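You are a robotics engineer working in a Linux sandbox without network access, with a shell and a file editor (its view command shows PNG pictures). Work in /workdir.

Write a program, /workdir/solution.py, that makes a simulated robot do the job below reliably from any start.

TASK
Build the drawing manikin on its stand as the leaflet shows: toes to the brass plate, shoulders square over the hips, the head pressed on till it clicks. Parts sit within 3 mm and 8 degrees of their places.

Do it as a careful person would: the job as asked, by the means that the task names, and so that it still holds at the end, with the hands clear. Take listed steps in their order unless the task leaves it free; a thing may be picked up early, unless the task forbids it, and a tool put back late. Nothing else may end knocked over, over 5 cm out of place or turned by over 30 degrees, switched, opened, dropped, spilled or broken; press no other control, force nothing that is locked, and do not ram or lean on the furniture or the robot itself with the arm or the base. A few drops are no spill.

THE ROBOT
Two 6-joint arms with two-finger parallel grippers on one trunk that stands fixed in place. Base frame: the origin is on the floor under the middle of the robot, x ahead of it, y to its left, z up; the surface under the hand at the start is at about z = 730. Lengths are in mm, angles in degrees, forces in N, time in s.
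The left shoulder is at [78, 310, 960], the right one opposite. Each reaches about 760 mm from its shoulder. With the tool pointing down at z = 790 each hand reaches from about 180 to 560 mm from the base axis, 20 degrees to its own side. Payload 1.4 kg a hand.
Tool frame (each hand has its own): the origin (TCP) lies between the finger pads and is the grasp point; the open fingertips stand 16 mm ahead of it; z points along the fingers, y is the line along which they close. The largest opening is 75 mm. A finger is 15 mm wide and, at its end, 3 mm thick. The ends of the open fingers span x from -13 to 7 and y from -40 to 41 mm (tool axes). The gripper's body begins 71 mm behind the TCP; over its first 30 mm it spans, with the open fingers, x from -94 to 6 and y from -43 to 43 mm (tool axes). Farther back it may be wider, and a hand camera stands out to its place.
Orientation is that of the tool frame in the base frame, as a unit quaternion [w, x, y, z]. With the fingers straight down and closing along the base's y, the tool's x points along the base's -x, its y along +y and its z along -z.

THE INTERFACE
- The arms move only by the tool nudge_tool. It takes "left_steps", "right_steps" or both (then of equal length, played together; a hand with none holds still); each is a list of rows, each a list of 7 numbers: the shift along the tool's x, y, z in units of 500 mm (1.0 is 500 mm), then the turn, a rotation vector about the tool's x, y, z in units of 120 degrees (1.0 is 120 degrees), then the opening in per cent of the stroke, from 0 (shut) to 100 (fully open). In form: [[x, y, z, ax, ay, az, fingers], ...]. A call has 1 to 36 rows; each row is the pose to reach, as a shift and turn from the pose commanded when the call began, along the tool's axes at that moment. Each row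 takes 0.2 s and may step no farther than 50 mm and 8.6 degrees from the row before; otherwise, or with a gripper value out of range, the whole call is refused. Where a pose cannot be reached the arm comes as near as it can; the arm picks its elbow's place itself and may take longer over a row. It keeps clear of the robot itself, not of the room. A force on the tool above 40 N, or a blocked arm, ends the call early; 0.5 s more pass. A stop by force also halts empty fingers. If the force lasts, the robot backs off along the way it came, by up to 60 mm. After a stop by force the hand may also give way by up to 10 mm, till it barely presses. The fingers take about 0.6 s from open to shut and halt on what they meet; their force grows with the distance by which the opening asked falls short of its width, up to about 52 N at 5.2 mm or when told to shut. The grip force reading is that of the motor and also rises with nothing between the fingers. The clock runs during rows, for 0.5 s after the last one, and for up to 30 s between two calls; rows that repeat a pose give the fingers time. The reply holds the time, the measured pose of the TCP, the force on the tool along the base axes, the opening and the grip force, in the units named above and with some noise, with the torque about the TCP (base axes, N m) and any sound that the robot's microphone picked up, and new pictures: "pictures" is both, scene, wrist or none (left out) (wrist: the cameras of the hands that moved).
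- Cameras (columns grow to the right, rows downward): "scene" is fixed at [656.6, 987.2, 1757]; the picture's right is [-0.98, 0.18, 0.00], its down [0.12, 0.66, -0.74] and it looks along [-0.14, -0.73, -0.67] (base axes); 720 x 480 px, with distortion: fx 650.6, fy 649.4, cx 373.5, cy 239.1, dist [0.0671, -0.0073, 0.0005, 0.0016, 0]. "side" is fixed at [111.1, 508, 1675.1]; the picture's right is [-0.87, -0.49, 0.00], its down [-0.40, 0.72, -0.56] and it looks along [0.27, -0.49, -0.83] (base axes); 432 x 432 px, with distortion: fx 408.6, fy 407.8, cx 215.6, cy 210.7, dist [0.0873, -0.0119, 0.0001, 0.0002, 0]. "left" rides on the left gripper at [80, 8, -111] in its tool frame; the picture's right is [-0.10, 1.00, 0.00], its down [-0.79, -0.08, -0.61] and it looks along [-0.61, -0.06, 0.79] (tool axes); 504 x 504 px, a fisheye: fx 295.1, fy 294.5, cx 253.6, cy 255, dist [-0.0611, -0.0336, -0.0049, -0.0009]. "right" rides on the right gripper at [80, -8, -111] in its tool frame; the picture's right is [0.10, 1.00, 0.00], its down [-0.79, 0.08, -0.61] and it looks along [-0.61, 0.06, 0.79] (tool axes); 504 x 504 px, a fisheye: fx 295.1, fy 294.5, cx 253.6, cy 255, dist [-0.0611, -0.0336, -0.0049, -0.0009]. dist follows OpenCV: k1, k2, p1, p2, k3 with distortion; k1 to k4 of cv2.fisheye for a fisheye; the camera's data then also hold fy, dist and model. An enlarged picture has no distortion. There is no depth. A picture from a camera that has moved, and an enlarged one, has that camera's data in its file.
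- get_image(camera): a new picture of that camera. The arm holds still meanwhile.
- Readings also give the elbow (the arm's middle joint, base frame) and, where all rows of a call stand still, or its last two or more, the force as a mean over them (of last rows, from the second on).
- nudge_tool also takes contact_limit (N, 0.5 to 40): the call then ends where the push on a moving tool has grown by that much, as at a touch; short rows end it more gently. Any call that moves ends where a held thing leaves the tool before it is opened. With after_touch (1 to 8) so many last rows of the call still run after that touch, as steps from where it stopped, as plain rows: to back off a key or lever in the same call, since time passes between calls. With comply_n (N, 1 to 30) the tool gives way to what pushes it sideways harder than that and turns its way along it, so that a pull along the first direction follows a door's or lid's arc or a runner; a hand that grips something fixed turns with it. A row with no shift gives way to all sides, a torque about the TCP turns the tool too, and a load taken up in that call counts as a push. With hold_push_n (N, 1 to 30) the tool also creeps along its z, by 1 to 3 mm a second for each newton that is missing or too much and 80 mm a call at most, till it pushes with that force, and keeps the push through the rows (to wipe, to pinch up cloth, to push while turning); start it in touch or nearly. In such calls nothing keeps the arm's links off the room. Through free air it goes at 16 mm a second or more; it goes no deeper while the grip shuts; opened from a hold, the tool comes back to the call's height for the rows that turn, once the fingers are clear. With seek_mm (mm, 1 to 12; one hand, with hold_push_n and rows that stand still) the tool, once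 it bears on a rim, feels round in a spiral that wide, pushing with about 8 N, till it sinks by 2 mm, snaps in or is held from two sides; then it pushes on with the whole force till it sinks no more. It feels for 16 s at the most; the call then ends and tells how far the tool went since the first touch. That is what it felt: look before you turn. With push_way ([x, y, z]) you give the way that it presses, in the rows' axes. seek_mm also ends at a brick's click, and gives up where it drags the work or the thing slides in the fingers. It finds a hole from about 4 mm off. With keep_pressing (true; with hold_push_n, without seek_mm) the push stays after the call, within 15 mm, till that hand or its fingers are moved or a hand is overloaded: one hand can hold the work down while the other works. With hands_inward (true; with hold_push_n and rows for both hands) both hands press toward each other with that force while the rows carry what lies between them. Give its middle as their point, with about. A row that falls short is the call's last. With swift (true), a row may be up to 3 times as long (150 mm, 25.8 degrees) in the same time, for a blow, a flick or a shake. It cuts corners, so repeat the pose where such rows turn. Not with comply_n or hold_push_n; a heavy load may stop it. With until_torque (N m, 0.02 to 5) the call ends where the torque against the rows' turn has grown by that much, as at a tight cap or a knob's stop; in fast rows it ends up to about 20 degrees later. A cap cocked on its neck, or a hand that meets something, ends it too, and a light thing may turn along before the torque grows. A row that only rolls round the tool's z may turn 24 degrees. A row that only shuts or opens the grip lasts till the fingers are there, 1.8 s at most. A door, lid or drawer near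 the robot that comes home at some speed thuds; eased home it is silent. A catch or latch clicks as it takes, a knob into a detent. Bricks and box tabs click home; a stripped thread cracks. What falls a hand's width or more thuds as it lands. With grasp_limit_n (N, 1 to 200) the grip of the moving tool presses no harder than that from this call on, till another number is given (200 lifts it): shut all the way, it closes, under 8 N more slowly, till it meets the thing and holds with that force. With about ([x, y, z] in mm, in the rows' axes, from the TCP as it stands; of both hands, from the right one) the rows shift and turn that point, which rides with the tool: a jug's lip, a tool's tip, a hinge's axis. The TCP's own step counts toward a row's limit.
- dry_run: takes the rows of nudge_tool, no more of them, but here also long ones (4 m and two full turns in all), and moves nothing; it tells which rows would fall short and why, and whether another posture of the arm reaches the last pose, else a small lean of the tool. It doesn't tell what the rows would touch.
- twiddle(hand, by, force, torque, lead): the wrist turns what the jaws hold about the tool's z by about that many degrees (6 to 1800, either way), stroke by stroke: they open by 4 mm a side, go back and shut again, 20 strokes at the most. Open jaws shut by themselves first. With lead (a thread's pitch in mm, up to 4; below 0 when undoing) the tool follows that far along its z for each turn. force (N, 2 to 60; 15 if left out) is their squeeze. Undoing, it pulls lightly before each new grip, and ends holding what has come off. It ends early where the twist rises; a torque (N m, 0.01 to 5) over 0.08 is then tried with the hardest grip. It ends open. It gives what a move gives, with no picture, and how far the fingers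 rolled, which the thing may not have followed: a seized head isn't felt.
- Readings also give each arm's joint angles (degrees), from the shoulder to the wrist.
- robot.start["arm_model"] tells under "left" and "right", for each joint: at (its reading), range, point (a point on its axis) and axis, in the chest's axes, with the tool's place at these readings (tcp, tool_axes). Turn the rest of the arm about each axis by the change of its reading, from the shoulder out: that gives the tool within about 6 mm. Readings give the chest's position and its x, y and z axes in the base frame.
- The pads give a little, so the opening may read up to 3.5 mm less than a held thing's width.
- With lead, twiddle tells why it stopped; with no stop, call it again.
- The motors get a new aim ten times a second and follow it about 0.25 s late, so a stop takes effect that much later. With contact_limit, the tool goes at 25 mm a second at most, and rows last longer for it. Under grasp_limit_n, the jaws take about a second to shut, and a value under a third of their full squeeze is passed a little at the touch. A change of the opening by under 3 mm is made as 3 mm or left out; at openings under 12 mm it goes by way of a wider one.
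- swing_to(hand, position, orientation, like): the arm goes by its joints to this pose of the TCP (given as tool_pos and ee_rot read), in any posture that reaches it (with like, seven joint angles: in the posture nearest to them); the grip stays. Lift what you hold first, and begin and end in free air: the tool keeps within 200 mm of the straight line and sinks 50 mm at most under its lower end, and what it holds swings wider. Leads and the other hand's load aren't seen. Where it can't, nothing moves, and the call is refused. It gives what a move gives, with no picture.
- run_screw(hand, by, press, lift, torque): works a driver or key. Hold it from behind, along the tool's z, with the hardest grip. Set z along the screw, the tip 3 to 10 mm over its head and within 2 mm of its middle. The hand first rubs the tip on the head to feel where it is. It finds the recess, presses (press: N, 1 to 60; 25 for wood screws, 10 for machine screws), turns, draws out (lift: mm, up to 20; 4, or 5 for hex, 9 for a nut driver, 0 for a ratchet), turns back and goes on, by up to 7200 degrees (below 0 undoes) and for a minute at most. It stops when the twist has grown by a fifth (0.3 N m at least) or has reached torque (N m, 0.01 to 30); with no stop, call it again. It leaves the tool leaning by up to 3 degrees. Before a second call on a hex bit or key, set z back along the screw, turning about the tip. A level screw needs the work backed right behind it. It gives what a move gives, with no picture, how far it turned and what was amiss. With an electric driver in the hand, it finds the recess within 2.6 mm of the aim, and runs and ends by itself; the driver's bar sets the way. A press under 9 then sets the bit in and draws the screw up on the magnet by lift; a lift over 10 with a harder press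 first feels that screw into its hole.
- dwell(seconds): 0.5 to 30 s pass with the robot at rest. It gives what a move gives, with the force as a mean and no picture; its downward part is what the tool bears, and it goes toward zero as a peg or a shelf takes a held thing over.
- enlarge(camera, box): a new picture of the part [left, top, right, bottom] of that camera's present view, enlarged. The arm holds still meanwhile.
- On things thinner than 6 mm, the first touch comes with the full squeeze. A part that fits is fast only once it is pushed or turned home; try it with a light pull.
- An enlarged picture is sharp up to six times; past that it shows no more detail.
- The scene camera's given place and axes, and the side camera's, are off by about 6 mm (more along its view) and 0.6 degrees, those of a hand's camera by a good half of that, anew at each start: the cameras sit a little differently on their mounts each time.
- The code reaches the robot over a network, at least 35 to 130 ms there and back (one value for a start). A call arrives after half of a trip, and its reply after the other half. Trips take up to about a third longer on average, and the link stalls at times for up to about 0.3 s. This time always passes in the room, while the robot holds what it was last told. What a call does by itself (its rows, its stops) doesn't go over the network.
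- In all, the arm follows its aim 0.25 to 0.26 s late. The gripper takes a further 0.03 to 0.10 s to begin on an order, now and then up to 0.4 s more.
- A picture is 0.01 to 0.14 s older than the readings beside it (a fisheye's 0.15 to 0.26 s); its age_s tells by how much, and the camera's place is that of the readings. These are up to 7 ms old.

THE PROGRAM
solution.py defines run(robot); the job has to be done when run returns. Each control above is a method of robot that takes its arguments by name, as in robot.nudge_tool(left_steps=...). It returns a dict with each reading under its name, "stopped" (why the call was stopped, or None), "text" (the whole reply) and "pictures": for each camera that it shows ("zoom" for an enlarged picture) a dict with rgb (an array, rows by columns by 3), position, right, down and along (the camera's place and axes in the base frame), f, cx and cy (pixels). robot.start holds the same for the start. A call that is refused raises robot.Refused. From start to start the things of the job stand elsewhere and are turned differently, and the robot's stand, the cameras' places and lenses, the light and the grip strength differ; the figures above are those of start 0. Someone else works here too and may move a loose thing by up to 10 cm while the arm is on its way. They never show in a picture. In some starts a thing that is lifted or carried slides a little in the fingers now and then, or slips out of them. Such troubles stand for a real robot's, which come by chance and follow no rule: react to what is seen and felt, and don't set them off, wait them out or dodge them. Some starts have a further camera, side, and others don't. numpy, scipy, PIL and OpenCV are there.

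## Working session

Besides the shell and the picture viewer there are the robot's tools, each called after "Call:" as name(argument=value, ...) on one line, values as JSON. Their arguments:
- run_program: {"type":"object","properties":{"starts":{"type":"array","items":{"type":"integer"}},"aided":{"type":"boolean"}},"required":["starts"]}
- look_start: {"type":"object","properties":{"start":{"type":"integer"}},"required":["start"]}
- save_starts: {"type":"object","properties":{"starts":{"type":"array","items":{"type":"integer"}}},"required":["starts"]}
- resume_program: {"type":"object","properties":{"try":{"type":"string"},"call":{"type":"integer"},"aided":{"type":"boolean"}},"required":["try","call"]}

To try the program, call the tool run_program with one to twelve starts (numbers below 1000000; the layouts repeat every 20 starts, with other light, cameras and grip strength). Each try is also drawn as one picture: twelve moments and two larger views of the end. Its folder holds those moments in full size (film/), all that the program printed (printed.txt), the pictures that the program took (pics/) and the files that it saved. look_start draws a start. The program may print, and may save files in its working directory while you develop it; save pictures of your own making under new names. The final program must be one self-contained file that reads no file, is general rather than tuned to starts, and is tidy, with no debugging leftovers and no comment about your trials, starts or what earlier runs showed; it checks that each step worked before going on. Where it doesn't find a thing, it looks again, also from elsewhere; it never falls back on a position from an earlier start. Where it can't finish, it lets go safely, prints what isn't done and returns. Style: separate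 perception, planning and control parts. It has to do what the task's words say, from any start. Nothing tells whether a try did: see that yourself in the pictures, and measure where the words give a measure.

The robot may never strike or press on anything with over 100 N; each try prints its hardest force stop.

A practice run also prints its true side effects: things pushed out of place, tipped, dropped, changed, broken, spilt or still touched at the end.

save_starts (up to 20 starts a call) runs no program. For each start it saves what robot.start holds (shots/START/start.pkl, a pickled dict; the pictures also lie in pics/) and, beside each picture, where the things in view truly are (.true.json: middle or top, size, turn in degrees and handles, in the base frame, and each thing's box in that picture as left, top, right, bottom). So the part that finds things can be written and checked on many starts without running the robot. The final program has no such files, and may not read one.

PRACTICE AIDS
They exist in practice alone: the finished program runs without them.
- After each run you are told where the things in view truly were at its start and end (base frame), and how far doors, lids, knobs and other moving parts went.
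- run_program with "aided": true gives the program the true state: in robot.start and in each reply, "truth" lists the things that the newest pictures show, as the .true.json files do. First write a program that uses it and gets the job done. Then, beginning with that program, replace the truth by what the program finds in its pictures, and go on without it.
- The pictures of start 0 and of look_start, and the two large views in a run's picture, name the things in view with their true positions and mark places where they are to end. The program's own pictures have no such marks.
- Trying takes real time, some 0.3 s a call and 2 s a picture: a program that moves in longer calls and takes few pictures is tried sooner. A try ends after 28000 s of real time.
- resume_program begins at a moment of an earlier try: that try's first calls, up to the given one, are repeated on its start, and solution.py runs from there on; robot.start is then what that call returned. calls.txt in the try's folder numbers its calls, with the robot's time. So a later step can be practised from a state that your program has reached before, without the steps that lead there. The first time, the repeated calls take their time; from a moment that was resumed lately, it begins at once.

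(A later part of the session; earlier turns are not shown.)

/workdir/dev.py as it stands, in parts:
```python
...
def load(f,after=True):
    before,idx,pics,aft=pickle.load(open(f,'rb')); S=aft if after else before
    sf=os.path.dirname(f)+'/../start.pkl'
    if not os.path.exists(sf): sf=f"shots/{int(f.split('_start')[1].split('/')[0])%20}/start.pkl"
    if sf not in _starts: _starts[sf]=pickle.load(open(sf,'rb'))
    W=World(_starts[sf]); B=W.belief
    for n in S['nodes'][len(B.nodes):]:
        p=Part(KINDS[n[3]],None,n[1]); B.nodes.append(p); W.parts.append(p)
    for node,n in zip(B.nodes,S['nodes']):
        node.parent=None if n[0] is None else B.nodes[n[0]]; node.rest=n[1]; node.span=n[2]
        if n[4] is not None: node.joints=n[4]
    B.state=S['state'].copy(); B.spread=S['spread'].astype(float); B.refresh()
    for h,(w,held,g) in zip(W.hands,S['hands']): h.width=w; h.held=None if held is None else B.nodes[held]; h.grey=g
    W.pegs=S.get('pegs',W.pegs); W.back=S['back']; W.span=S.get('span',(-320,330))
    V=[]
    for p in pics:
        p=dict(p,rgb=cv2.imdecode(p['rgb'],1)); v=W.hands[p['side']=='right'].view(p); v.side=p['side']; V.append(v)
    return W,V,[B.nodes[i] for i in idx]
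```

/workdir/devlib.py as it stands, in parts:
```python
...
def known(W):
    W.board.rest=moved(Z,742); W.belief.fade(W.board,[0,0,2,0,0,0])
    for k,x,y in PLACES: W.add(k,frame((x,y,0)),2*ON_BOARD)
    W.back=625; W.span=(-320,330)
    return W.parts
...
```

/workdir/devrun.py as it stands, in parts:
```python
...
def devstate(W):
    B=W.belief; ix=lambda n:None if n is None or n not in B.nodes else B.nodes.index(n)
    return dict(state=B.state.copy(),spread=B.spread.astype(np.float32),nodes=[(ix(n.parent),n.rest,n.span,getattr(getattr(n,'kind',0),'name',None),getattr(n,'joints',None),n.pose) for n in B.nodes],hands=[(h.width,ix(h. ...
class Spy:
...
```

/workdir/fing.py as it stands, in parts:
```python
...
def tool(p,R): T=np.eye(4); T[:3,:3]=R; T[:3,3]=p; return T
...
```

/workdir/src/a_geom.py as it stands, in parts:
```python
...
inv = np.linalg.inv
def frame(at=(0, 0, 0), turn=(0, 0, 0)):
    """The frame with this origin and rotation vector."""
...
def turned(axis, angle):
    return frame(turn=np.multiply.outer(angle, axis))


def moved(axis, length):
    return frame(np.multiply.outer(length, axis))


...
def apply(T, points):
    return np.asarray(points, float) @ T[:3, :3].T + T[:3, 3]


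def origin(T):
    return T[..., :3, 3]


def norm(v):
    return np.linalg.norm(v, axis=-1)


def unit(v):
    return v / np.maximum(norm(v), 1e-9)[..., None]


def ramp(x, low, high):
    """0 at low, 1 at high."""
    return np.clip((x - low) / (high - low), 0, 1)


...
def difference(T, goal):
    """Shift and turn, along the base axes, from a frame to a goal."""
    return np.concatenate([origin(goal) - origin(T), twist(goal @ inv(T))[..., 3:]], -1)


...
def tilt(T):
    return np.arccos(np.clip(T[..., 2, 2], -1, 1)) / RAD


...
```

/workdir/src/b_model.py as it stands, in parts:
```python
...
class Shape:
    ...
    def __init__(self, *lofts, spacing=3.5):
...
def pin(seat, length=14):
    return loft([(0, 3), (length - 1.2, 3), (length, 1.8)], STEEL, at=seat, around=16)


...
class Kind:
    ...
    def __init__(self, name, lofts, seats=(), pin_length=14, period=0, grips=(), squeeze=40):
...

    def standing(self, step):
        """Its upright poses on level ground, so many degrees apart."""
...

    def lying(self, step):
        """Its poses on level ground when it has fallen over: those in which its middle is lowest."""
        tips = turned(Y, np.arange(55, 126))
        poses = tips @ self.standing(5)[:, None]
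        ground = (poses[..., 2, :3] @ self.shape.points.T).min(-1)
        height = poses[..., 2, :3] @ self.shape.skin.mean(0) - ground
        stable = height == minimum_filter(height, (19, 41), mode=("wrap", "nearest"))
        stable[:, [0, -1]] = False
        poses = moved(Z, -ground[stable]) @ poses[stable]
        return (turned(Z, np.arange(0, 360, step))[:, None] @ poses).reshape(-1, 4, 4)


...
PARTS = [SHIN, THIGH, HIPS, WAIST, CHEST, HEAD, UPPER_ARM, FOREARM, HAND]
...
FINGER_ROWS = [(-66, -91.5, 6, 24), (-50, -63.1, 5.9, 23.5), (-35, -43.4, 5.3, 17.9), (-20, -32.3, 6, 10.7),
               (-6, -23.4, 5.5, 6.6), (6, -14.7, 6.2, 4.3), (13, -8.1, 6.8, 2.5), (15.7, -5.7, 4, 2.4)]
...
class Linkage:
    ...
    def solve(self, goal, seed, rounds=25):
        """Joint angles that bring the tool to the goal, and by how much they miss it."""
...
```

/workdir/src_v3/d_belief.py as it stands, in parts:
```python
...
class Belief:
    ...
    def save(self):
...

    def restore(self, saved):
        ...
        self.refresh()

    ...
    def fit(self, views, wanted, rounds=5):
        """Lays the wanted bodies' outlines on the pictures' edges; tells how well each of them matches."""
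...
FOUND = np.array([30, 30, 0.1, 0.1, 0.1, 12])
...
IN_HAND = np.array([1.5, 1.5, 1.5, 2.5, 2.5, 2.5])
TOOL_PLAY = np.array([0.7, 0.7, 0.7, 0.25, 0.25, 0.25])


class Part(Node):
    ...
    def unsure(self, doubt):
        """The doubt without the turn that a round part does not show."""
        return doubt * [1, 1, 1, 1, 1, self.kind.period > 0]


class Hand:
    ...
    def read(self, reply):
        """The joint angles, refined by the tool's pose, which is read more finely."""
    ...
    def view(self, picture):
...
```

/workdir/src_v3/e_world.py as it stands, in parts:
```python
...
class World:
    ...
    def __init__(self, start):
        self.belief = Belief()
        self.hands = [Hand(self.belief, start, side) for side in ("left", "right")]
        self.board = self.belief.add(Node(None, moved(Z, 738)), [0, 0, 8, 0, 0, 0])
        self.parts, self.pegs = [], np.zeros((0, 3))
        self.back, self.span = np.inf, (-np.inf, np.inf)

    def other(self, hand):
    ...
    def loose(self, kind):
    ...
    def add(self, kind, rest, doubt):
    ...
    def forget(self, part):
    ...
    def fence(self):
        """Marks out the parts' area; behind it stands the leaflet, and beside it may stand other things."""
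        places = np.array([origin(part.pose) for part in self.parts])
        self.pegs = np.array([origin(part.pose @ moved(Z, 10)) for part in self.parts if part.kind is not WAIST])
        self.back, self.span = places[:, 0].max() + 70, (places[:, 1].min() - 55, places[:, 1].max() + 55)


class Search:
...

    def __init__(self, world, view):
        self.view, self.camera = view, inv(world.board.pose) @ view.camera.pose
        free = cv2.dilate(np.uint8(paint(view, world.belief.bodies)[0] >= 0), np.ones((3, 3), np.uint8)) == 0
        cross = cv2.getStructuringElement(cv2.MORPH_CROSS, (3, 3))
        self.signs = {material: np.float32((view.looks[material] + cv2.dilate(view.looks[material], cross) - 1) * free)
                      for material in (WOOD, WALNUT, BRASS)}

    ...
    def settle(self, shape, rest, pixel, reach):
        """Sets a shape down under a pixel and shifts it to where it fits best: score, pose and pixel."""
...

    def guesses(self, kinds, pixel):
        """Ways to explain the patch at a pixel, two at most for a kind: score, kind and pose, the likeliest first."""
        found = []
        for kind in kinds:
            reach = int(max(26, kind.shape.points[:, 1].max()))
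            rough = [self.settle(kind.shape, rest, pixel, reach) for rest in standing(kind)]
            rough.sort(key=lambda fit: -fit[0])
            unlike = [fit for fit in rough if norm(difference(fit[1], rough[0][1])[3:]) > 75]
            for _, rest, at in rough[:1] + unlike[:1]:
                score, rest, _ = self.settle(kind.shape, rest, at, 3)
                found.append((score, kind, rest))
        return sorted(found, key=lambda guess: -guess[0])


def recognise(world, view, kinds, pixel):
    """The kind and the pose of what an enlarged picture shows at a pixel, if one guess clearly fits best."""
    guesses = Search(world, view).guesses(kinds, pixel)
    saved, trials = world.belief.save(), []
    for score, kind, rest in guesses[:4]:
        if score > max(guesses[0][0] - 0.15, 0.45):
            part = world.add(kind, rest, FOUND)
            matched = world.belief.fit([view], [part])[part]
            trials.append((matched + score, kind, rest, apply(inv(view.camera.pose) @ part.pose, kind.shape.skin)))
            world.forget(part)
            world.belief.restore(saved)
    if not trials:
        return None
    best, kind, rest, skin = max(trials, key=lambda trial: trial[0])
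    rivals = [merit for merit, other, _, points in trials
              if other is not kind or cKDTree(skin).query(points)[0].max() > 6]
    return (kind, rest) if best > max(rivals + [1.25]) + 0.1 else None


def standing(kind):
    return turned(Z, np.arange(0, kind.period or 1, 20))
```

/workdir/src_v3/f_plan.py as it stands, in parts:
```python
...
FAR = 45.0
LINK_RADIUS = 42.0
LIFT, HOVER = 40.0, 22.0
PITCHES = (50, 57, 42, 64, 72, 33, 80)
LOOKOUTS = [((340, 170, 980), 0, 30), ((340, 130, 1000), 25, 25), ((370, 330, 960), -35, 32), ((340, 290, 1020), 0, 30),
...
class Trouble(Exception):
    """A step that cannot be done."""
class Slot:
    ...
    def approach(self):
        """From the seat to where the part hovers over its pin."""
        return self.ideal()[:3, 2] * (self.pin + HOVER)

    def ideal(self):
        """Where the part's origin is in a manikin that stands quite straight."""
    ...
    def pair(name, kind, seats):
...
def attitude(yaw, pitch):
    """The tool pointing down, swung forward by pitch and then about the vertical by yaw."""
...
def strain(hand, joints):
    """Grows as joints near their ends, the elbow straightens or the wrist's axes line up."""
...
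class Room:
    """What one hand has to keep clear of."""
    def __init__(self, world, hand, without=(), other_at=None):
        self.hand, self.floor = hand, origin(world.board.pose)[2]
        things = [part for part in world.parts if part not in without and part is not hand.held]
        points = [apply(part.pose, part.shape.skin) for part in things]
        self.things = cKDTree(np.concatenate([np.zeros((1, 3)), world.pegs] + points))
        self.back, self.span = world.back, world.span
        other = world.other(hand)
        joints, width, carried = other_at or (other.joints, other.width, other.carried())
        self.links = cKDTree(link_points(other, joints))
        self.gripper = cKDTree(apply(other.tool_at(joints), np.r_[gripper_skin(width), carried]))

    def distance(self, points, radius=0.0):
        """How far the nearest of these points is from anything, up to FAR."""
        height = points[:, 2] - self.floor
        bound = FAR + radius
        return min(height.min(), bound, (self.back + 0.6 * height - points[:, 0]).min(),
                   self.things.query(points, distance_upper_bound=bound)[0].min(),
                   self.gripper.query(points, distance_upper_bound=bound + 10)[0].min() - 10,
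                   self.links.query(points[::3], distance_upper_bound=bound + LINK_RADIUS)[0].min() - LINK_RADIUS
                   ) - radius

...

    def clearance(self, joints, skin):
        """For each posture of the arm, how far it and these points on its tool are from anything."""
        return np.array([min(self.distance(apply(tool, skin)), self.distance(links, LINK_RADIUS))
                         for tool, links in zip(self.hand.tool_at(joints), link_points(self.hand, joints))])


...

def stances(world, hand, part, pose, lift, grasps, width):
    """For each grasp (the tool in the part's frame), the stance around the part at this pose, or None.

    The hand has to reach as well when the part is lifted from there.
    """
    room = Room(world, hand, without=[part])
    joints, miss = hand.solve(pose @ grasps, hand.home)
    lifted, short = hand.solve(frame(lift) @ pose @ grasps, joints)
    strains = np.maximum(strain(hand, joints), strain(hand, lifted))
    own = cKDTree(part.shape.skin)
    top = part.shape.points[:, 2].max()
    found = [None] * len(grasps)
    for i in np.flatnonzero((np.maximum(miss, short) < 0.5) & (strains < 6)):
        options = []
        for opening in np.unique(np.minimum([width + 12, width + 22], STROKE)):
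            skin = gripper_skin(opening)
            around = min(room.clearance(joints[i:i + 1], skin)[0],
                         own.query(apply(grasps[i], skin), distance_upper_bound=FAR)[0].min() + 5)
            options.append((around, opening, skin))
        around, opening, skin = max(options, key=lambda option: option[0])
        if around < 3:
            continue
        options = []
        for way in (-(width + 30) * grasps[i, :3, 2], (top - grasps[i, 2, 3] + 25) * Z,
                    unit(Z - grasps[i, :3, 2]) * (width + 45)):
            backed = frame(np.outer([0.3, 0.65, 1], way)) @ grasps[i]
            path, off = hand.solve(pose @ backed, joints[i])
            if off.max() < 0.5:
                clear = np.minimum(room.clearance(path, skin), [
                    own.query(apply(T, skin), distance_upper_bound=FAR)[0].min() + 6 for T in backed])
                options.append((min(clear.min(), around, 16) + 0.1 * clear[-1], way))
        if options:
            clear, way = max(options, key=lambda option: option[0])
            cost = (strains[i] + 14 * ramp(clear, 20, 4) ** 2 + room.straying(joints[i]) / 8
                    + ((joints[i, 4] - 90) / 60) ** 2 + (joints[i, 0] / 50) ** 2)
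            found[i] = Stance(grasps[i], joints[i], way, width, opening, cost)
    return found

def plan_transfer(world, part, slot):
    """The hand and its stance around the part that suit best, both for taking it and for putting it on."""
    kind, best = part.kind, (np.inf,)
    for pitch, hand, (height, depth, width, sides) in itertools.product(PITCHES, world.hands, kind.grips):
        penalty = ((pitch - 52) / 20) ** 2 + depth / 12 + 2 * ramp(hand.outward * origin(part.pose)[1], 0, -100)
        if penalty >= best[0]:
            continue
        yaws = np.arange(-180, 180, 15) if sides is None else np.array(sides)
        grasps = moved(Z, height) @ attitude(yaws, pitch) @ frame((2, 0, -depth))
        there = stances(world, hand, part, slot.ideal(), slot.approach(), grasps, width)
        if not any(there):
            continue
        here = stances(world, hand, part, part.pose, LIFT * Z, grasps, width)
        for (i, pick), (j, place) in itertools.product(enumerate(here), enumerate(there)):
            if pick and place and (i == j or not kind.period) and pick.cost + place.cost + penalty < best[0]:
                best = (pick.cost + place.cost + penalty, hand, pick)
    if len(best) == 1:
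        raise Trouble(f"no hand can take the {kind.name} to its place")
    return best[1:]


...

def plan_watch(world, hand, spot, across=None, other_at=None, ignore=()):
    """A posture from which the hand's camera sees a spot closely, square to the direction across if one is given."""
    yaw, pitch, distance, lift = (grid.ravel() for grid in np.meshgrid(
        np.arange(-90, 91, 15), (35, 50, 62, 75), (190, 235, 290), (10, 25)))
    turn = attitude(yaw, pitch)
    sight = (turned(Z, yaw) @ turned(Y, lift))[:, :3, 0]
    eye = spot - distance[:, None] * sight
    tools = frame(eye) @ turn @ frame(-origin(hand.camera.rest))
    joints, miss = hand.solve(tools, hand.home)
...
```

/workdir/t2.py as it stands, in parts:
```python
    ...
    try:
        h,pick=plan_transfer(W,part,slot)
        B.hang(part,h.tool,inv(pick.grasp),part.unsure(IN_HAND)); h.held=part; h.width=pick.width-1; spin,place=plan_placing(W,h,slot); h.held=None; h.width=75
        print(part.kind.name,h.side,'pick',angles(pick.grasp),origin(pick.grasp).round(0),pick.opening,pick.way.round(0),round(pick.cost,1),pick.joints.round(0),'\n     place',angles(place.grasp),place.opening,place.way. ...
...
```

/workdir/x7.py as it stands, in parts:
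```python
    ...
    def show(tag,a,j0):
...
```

```bash
cd /workdir && for s in 7 8 9 10 11 12 15 18; do echo "== $s"; grep "IDEAL" runs/020_start$s/log.txt | tail -6 | sed 's/.*IDEAL//' | cut -c1-200 | awk 'NR%2==0'; done; ls runs/020_start8; tail -c 1500 runs/020_start8/*.txt | tail -40 | cut -c1-200
```

```text
== 7
 right upper arm [('hips', [0.8, 0.0, 0.0, -0.2, -0.6, 0.3]), ('chest', [1.3, -0.5, 0.6, -0.1, 0.3, -0.2]), ('right u', [1.8, -0.5, 1.1, -0.6, -0.6, -0.0])]
 right forearm [('hips', [0.9, -0.2, -0.2, -0.3, -0.8, -0.9]), ('chest', [0.8, 0.0, 0.3, -0.1, 0.0, -0.1]), ('right f', [1.1, 1.2, 1.0, -1.8, -0.4, -0.1])]
 right hand [('hips', [1.0, -0.1, -0.3, -0.3, -0.6, -0.9]), ('chest', [1.0, 0.2, 0.2, 0.0, -0.3, 0.3]), ('right h', [1.3, 3.8, 0.4, -4.3, 0.3, 0.5])]
== 8
 left upper arm [('hips', [0.6, 0.1, -0.1, -0.4, -0.0, -1.0]), ('chest', [1.3, 0.5, 0.3, -0.0, 0.4, 1.7]), ('left up', [2.9, 0.6, 0.5, 0.5, 1.1, 1.3])]
 left forearm [('hips', [0.6, -0.0, -0.3, -0.2, -0.6, -1.2]), ('chest', [0.4, 0.2, 0.1, 0.3, -0.2, 1.4]), ('left fo', [1.6, -1.2, 0.7, 2.7, 0.1, 1.3])]
 left hand [('hips', [0.3, -0.0, -0.1, -0.4, -0.2, -1.9]), ('chest', [0.5, 0.3, 0.4, -0.2, 0.3, 0.3]), ('left ha', [1.3, -3.1, 0.2, 4.5, -0.4, 0.4])]
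== 9
 left upper arm [('hips', [0.4, -0.2, -0.1, -0.3, -0.1, -0.6]), ('chest', [0.7, 0.0, 0.5, 0.1, 0.3, 0.9]), ('left up', [1.6, 0.0, 0.9, 0.2, 0.3, 0.6])]
 left forearm [('hips', [0.5, -0.1, -0.2, -0.5, -0.1, -0.1]), ('chest', [0.5, 0.2, 0.3, 0.2, -0.2, 1.1]), ('left fo', [1.4, -1.1, 0.7, 1.4, -0.3, 1.0])]
 left hand [('hips', [0.5, -0.3, -0.0, -0.6, 0.2, -1.3]), ('chest', [0.9, 0.2, 0.4, -0.1, -0.2, 0.5]), ('left ha', [1.0, -3.1, 0.4, 3.4, -1.0, 4.0])]
== 10
 left upper arm [('hips', [0.7, -0.1, -0.1, -0.5, -0.0, -0.8]), ('chest', [1.1, 0.4, 0.4, 0.0, 0.4, 0.1]), ('left up', [1.6, 0.3, 1.0, 0.3, 0.1, -0.1])]
 left forearm [('hips', [0.8, -0.3, -0.4, -0.5, -0.3, -1.0]), ('chest', [0.9, 0.3, 0.0, 0.2, -0.1, -0.3]), ('left fo', [0.5, -1.3, 0.6, 1.7, -0.3, -0.2])]
 left hand [('hips', [0.7, -0.2, -0.3, -0.5, -0.0, -2.1]), ('chest', [1.0, 0.3, 0.1, 0.0, -0.2, -0.6]), ('left ha', [0.1, -3.5, -0.0, 3.3, -0.7, 0.2])]
== 11
 right upper arm [('hips', [0.5, 0.0, 0.3, -0.2, 0.2, -0.5]), ('chest', [1.0, -0.4, 1.2, -0.1, 0.2, 0.5]), ('right u', [0.9, -0.6, 1.3, -0.1, -0.6, 0.6])]
 right forearm [('hips', [0.5, -0.4, -0.1, -0.2, -0.1, -0.6]), ('chest', [0.5, -0.5, 0.6, -0.0, -0.1, 0.2]), ('right f', [0.5, 0.4, 0.9, -1.6, -0.5, 0.1])]
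 right hand [('hips', [0.6, -0.4, -0.0, -0.4, 0.0, 1.3]), ('chest', [0.8, -0.2, 0.6, 0.1, 0.1, 1.0]), ('right h', [1.1, 3.1, 0.6, -3.6, 0.5, 1.3])]
== 12
 left upper arm [('hips', [0.1, -0.3, -0.0, -0.5, -0.1, -0.2]), ('chest', [0.4, 0.1, 0.5, 0.1, 0.2, -0.5]), ('left up', [0.1, 0.2, 1.3, 0.7, -0.1, -0.6])]
 left forearm [('hips', [0.1, -0.3, -0.1, -0.5, -0.3, -0.0]), ('chest', [-0.0, 0.1, 0.4, 0.2, -0.2, 0.1]), ('left fo', [0.4, -1.2, 1.1, 2.0, 0.1, 0.2])]
 left hand [('hips', [-0.1, -0.4, 0.1, -0.1, -0.3, -1.1]), ('chest', [-0.3, -0.4, 0.6, 0.1, -0.2, -0.2]), ('left ha', [-0.2, -4.4, 0.7, 4.1, -0.3, 1.0])]
== 15
 left upper arm [('hips', [0.8, 0.1, -0.3, -0.5, -0.2, -0.4]), ('chest', [1.2, 0.5, 0.5, -0.1, 0.4, -0.4]), ('left up', [1.4, 0.6, 1.3, 0.5, -0.2, -0.5])]
 left forearm [('hips', [0.9, 0.0, -0.6, -0.5, -0.2, -0.7]), ('chest', [1.2, 0.5, 0.0, 0.0, -0.0, -0.2]), ('left fo', [1.4, -0.8, 0.9, 2.0, -0.3, -0.1])]
 left hand [('hips', [1.1, -0.1, -0.3, -0.4, 0.0, -2.5]), ('chest', [1.6, 0.3, 0.3, -0.4, -0.1, -0.7]), ('left ha', [1.2, -2.8, -0.0, 3.7, -0.1, 0.6])]
== 18
 head [('hips', [0.6, 0.2, 0.0, 0.1, 0.0, -0.8]), ('chest', [0.6, 0.2, 0.6, -0.0, 0.2, 0.0]), ('head', [0.8, 0.3, 0.4, 0.1, -0.2, 0.0])]
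 left upper arm [('hips', [0.8, 0.2, -0.2, -0.7, 0.2, -0.9]), ('chest', [1.3, 0.9, 0.3, -0.1, 0.3, -0.4]), ('left up', [1.4, 1.0, 0.5, 0.6, 0.1, -0.5])]
 left forearm [('hips', [0.7, 0.2, -0.3, -0.4, 0.0, -0.8]), ('chest', [0.9, 0.6, 0.1, 0.1, -0.1, -0.5]), ('left fo', [0.2, -0.7, 0.4, 2.0, -0.9, -0.4])]
W.pkl
calls.txt
d
film
film.png
log.txt
pics
printed.txt
solution.py
1107 3702.6 s nudge_tool
1108 3702.7 s enlarge
1109 3702.8 s enlarge
1110 3709.7 s nudge_tool
1111 3716.3 s nudge_tool
1112 3722.9 s nudge_tool
1113 3723.7 s nudge_tool
1114 3724.5 s nudge_tool
1115 3724.6 s enlarge
1116 3724.7 s enlarge
1117 3727.0 s nudge_tool
1118 3727.1 s enlarge
1119 3727.2 s enlarge
1120 3729.0 s nudge_tool
1121 3729.1 s enlarge
1122 3729.2 s enlarge
1123 3732.2 s nudge_tool
1124 3736.2 s nudge_tool
1125 3740.1 s nudge_tool

==> runs/020_start8/log.txt <==
-3. ] ([521.0, -94.0, 1158.0], -88.0, 32)
  creep t=3701.8 c=1106 [-0.15  0.42 -0.29]
      fit 212 t=3702.6 upper arm:0.94 head:1.00 hand:0.98 chest:1.00 forearm:0.96
  measure_at t=3702.6 c=1109 left hand [ 0.35 -0.4  16.2  -0.28  0.18 -0.99] gap 2.2 m 0.98 lean [ 3.3 -2.3 -1.4] own [-2.4 -0.   0.4 -0.2  4.8 -3.3] ([522.0, -94.0, 1155.0], -89.0, 32)
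  creep t=3723.7 c=1113 [ 0.27  1.39 -0.44]
      fit 213 t=3724.5 upper arm:0.95 head:1.00 hand:0.91 chest:1.00 forearm:0.95
  measure_at t=3724.5 c=1116 left hand [-0.07 -0.15 12.05 -0.4   0.75 -1.28] gap -1.9 m 0.91 lean [ 3.  -2.6 -1.6] own [-2.5  0.   0.4 -0.1  4.8 -3.8] ([522.0, -92.0, 1152.0], -89.0, 32)
  engage t=3724.5 c=1116
      fit 214 t=3727.0 upper arm:0.98 head:1.00 hand:0.98 forearm:0.97
  measure_at t=3727.0 c=1119 left hand [-0.2   0.24  0.21 -0.48  0.54 -0.37] gap -13.8 m 0.98 lean [ 0.  -0.3 -0. ] own [-2.8  0.   0.4 -0.1  4.4 -4.5] ([518.0, -82.0, 1144.0], -88.0, 30)
  lower t=3727.0 c=1119
      fit 215 t=3729.0 upper arm:0.97 head:1.00 hand:0.97 forearm:0.96
  measure_at t=3729.0 c=1122 left hand [ 0.15 -0.02  0.05  1.59  0.    0.29] gap -13.9 m 0.97 lean [ 1.2 -2.8 -1.4] own [ 0.1 -0.  -0.1  1.6  0.   0.3] ([520.0, -86.0, 1142.0], -87.0, 34)
  let_go t=3729.0 c=1122 IDEAL left hand [('hips', [0.3, -0.0, -0.1, -0.4, -0.2, -1.9]), ('chest', [0.5, 0.3, 0.4, -0.2, 0.3, 0.3]), ('left ha', [1.3, -3.1, 0.2, 4.5, -0.4, 0.4])]
  mount t=3729.0 c=1122
  fill t=3740.1 c=1125 ===== left hand real 2735 cpu 140 None

==> runs/020_start8/printed.txt <==
waist: the fingers do not come to stand around the waist
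```

```bash
cd /workdir && python3 - <<'E'
def sub(f,a,b):
    s=open(f).read(); assert s.count(a)==1,(f,a,s.count(a)); open(f,'w').write(s.replace(a,b))
sub('src/b_model.py',"np.arange(55, 126)","np.arange(70, 111)")
d='src/d_belief.py'
sub(d,'''        """The doubt without the turn that a round part does not show."""
        return doubt * [1, 1, 1, 1, 1, self.kind.period > 0]
''','''        """A doubt that is meant for an upright part, as it fits this one; a round part shows no turn."""
        pose = self.parent.pose @ self.rest
        if tilt(pose) > FALLEN:
            doubt = np.maximum(doubt, min(doubt.max(), 2))
            doubt = np.sqrt(np.kron(np.eye(2), pose[:3, :3].T ** 2) @ doubt ** 2)
        return doubt * [1, 1, 1, 1, 1, self.kind.period > 0]
''')
sub(d,'''TOOL_PLAY = np.array([0.7, 0.7, 0.7, 0.25, 0.25, 0.25])
''','''TOOL_PLAY = np.array([0.7, 0.7, 0.7, 0.25, 0.25, 0.25])
FALLEN = 55  # the tilt from which a part counts as lying
''')
e='src/e_world.py'
sub(e,'''        self.parts, self.pegs = [], np.zeros((0, 3))
        self.back, self.span = np.inf, (-np.inf, np.inf)
''','''        self.parts, self.pegs = [], np.zeros((0, 3))
        self.low, self.high = np.full(2, -np.inf), np.full(2, np.inf)
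''')
sub(e,'''        self.back, self.span = places[:, 0].max() + 70, (places[:, 1].min() - 55, places[:, 1].max() + 55)
''','''        self.low, self.high = places[:, :2].min(0), places[:, :2].max(0)

    def displace(self, newcomer):
        """Forgets the loose parts that were thought to be where this one is."""
        skin = cKDTree(apply(newcomer.pose, newcomer.shape.skin))
        for part in [part for kind in PARTS for part in self.loose(kind) if part is not newcomer]:
            if np.mean(skin.query(apply(part.pose, part.shape.skin))[0] < 4) > 0.25:
                self.forget(part)
''')
sub(e,'''    def __init__(self, world, view):
        self.view, self.camera = view, inv(world.board.pose) @ view.camera.pose
''','''    def __init__(self, world, view, fallen):
        self.view, self.camera, self.fallen = view, inv(world.board.pose) @ view.camera.pose, fallen
''')
s=open(e).read()
i=s.index("    def guesses(self")
s=s[:i]+'''    def guesses(self, kinds, pixel):
        """Ways to explain the patch at a pixel, two at most for a kind: score, kind and pose, the likeliest first."""
        found = []
        for kind in kinds:
            reach = int(max(26, kind.shape.points[:, 1].max()))
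            rests = [*kind.standing(20), *(kind.lying(15) if self.fallen and kind in PARTS else [])]
            anchor = pixel
            for _ in range(2):
                rough = sorted((self.settle(kind.shape, rest, anchor, reach) for rest in rests), key=lambda fit: -fit[0])
                anchor = rough[0][2]
            unlike = [fit for fit in rough if norm(difference(fit[1], rough[0][1])[3:]) > 75]
            for _, rest, at in rough[:1] + unlike[:1]:
                score, rest, _ = self.settle(kind.shape, rest, at, 3)
                found.append((score, kind, rest))
        return sorted(found, key=lambda guess: -guess[0])


def recognise(world, view, guesses):
    """The kind and the pose of what an enlarged picture shows, if one of the guesses clearly fits best."""
    saved, trials = world.belief.save(), []
    for score, kind, rest in guesses[:4]:
        if score > max(guesses[0][0] - 0.15, 0.45):
            part = world.add(kind, rest, FOUND)
            matched = world.belief.fit([view], [part])[part]
            trials.append((matched + score, kind, rest, apply(inv(view.camera.pose) @ part.pose, kind.shape.skin)))
            world.forget(part)
            world.belief.restore(saved)
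    if not trials:
        return None
    best, kind, rest, skin = max(trials, key=lambda trial: trial[0])
    rivals = [merit for merit, other, _, points in trials
              if other is not kind or cKDTree(skin).query(points)[0].max() > 6]
    return (kind, rest) if best > max(rivals + [1.25]) + 0.1 else None

'''
open(e,'w').write(s)

f='src/f_plan.py'
sub(f,"PITCHES = (50, 57, 42, 64, 72, 33, 80)","PITCHES = (50, 57, 42, 64, 72, 33, 80, 90, 105, -90, -75, -105)")
sub(f,'''        """From the seat to where the part hovers over its pin."""
        return self.ideal()[:3, 2] * (self.pin + HOVER)
''','''        """From the seat to where the part is well over its pin."""
        return self.ideal()[:3, 2] * (self.pin + HOVER / 2)
''')
sub(f,"        self.back, self.span = world.back, world.span\n","        self.back, self.span = world.high[0] + 70, (world.low[1] - 55, world.high[1] + 55)\n")
sub(f,'''    def distance(self, points, radius=0.0):
        """How far the nearest of these points is from anything, up to FAR."""
        height = points[:, 2] - self.floor
        bound = FAR + radius
        return min(height.min(), bound,''','''    def distance(self, points, radius=0.0, ease=1.0):
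        """How far the nearest of these points is from anything, up to FAR; their heights count ease-fold."""
        height = points[:, 2] - self.floor
        bound = FAR + radius
        return min((height * ease).min(), bound,''')
sub(f,'''    def clearance(self, joints, skin):
        """For each posture of the arm, how far it and these points on its tool are from anything."""
        return np.array([min(self.distance(apply(tool, skin)), self.distance(links, LINK_RADIUS))
''','''    def clearance(self, joints, skin, reaching=False):
        """For each posture of the arm, how far it and these points on its tool are from anything.

        Fingertips that are reaching for a part may come close to the board.
        """
        ease = 1 + 3 * reaching * ramp(skin[:, 2], -20, 10)
        return np.array([min(self.distance(apply(tool, skin), ease=ease), self.distance(links, LINK_RADIUS))
''')
sub(f,'''def stances(world, hand, part, pose, lift, grasps, width):
    """For each grasp (the tool in the part's frame), the stance around the part at this pose, or None.

    The hand has to reach as well when the part is lifted from there.
    """
    room = Room(world, hand, without=[part])
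''','''def underside(part, pose):
    return apply(pose, part.shape.points)[:, 2].min()


def stances(world, hand, part, pose, lift, grasps, width, most_strain=6):
    """For each grasp (the tool in the part's frame), the stance around the part at this pose, or None.

    The hand has to reach as well when the part is lifted from there.
    """
    room = Room(world, hand, without=[part])
    room.floor = min(room.floor, underside(part, pose))
''')
sub(f,"(strains < 6)","(strains < most_strain)")
sub(f,"room.clearance(joints[i:i + 1], skin)[0],\n                         own","room.clearance(joints[i:i + 1], skin, reaching=True)[0],\n                         own")
sub(f,"np.minimum(room.clearance(path, skin), [","np.minimum(room.clearance(path, skin, reaching=True), [")
s=open(f).read()
i=s.index("def plan_transfer("); j=s.index("def plan_watch(")
s=s[:i]+'''def plan_transfer(world, part, start, goal, lift):
    """The hand and its stance around the part that suit best, both for taking it at start and leaving it at goal."""
    kind, best = part.kind, (np.inf,)
    for pitch, hand, (height, depth, width, sides) in itertools.product(PITCHES, world.hands, kind.grips):
        depth = max(depth, FINGER_ROWS[-1][0] + 2 + underside(part, start) - apply(start, height * Z)[2])
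        penalty = ((pitch - 52) / 20) ** 2 + depth / 12 + 2 * ramp(hand.outward * origin(start)[1], 0, -100)
        if penalty >= best[0]:
            continue
        yaws = np.arange(-180, 180, 15) if sides is None else np.array(sides)
        grasps = moved(Z, height) @ attitude(yaws, pitch) @ frame((2, 0, -depth))
        here = stances(world, hand, part, start, LIFT * Z, grasps, width)
        there = stances(world, hand, part, goal, lift, grasps, width) if any(here) else []
        for (i, pick), (j, place) in itertools.product(enumerate(here), enumerate(there)):
            if pick and place and (i == j or not kind.period) and pick.cost + place.cost + penalty < best[0]:
                best = (pick.cost + place.cost + penalty, hand, pick)
    if len(best) == 1:
        raise Trouble(f"no hand can take the {kind.name} to its place")
    return best[1:]


def free_poses(world, part):
    """Poses in which the part can be left on the board, each where there is most room; upright ones first."""
    others = [apply(other.pose, other.shape.skin) for other in world.parts if other is not part]
    others = cKDTree(np.concatenate([world.pegs] + others)[:, :2])
    places = np.array(list(itertools.product(*map(np.arange, world.low + 20, world.high - 20, (20, 20)))))
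    for rest in [*part.kind.standing(45), *part.kind.lying(45)]:
        middle = apply(rest, part.shape.middle)[:2]
        footprint = apply(rest, part.shape.skin[::5])[:, :2] - middle
        room = others.query(places[:, None] + footprint)[0].min(1)
        best = np.argmax(np.minimum(room, 30) - places[:, 0] / 20 - np.abs(places[:, 1]) / 100)
        if room[best] > 12:
            yield world.board.pose @ frame((*places[best] - middle, 0)) @ rest


def plan_detour(world, part, slot):
    """A pose on the board from which the part can go to its slot, and the hand and stance to bring it there."""
    for pose in free_poses(world, part):
        with contextlib.suppress(Trouble):
            first_leg = plan_transfer(world, part, part.pose, pose, LIFT * Z)
            plan_transfer(world, part, pose, slot.ideal(), slot.approach())
            return pose, *first_leg
    raise Trouble(f"no hand can take the {part.kind.name} as it lies")


def plan_placing(world, hand, goal, lift):
    """How to turn the held part about its axis, which leaves it the same, and the hand's stance at the goal."""
    part = hand.held
    spins = np.arange(0, 360, part.kind.period or 15)
    grasps = turned(Z, spins) @ inv(part.pose) @ hand.tool.pose
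    found = stances(world, hand, part, goal, lift, grasps, hand.width + 1, most_strain=9)
    if not any(found):
        raise Trouble(f"the {hand.side} hand cannot set the {part.kind.name} down as it holds it")
    return min((pair for pair in zip(spins, found) if pair[1]), key=lambda pair: pair[1].cost)


def plan_hover(hand, tool, seed):
    """The posture with the tool at this pose, or drawn back a little toward the shoulder if that is far to reach."""
    inward = unit((hand.linkage.points[1] - origin(tool)) * [1, 1, 0])
    joints, miss = hand.solve(moved(inward, np.arange(0, 31, 5)) @ tool, seed)
    return joints[np.argmin(miss + np.maximum(strain(hand, joints), 3))]


'''+s[j:]
open(f,'w').write(s)
E
sed -i 's/W.back=625; W.span=(-320,330)/W.low=np.array([373,-264.]); W.high=np.array([555,276.])/' devlib.py
sed -i "s/W.back=S\['back'\]; W.span=S.get('span',(-320,330))/W.low=S.get('low',np.array([373,-264.])); W.high=S.get('high',np.array([555,276.]))/" dev.py
sed -i 's/back=W.back,span=W.span/low=W.low,high=W.high/' devrun.py
sed -i 's/plan_transfer(W,part,slot)/plan_transfer(W,part,part.pose,goal,slot.approach())/; s/plan_placing(W,h,slot)/plan_placing(W,h,goal,slot.approach())/' t2.py
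OMP_NUM_THREADS=1 python3 t2.py > t2_after.txt; paste -d'\n' <(grep -v watch t2_before.txt | paste - - | sed 's/\[[^]]*\]//g') <(grep -v watch t2_after.txt | paste - - | sed 's/\[[^]]*\]//g')
```

```text
shin left pick (-15, 50)  44.0  0.2  	     place (-15, 50) 44.0  0.5  4.6
shin left pick (-15, 50)  44.0  0.2  	     place (-15, 50) 44.0  0.5  4.5
shin right pick (75, 42)  44.0  0.7  	     place (75, 42) 44.0  0.5  9.4
shin right pick (75, 42)  44.0  0.7  	     place (75, 42) 44.0  0.5  8.6
thigh left pick (-15, 50)  49.0  0.0  	     place (-45, 50) 49.0  0.3  2.7
thigh left pick (-15, 50)  49.0  0.0  	     place (-45, 50) 49.0  0.3  2.9
thigh right pick (15, 50)  49.0  0.2  	     place (75, 50) 49.0  0.8  6.2
thigh right pick (15, 50)  49.0  0.2  	     place (75, 50) 49.0  0.8  5.8
hips left pick (0, 50)  75.0  5.2  	     place (0, 50) 75.0  1.5  2.2
hips left pick (0, 42)  75.0  0.8  	     place (0, 42) 75.0  1.4  1.2
waist left pick (-30, 50)  44.0  7.0  	     place (-60, 50) 54.0  0.7  6.0
waist left pick (-30, 42)  54.0  0.2  	     place (-60, 42) 54.0  1.6  3.3
chest right pick (0, 64)  28.0  0.0  	     place (0, 64) 28.0  1.6  3.2
chest right pick (0, 64)  28.0  0.0  	     place (0, 64) 28.0  1.3  2.7
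head left pick (-75, 50)  54.0  1.1  	     place (-30, 50) 54.0  2.9  4.2
head left pick (-75, 50)  54.0  1.1  	     place (-30, 50) 54.0  1.7  5.6
upper arm left pick (-15, 50)  41.0  0.3  	     place (-15, 50) 41.0  0.2  3.4
upper arm left pick (-15, 50)  41.0  0.3  	     place (-15, 50) 41.0  0.2  3.3
upper arm right pick (15, 50)  41.0  0.4  	     place (15, 50) 41.0  0.3  3.3
upper arm right pick (15, 50)  41.0  0.4  	     place (15, 50) 41.0  0.3  3.8
forearm left pick (-15, 50)  37.0  0.1  	     place (0, 50) 37.0  0.2  1.6
forearm left pick (-15, 50)  37.0  0.1  	     place (0, 50) 37.0  0.2  1.6
forearm right pick (30, 50)  37.0  0.1  	     place (15, 50) 37.0  0.2  2.6
forearm right pick (30, 50)  37.0  0.1  	     place (15, 50) 37.0  0.2  2.6
hand left pick (0, 50)  43.0  0.0  	     place (0, 50) 43.0  0.5  0.5
hand left pick (0, 50)  43.0  0.0  	     place (0, 50) 43.0  0.2  0.7
hand right pick (0, 50)  43.0  0.1  	     place (0, 50) 43.0  1.1  0.8
hand right pick (0, 50)  43.0  0.1  	     place (0, 50) 43.0  0.6  0.8
```

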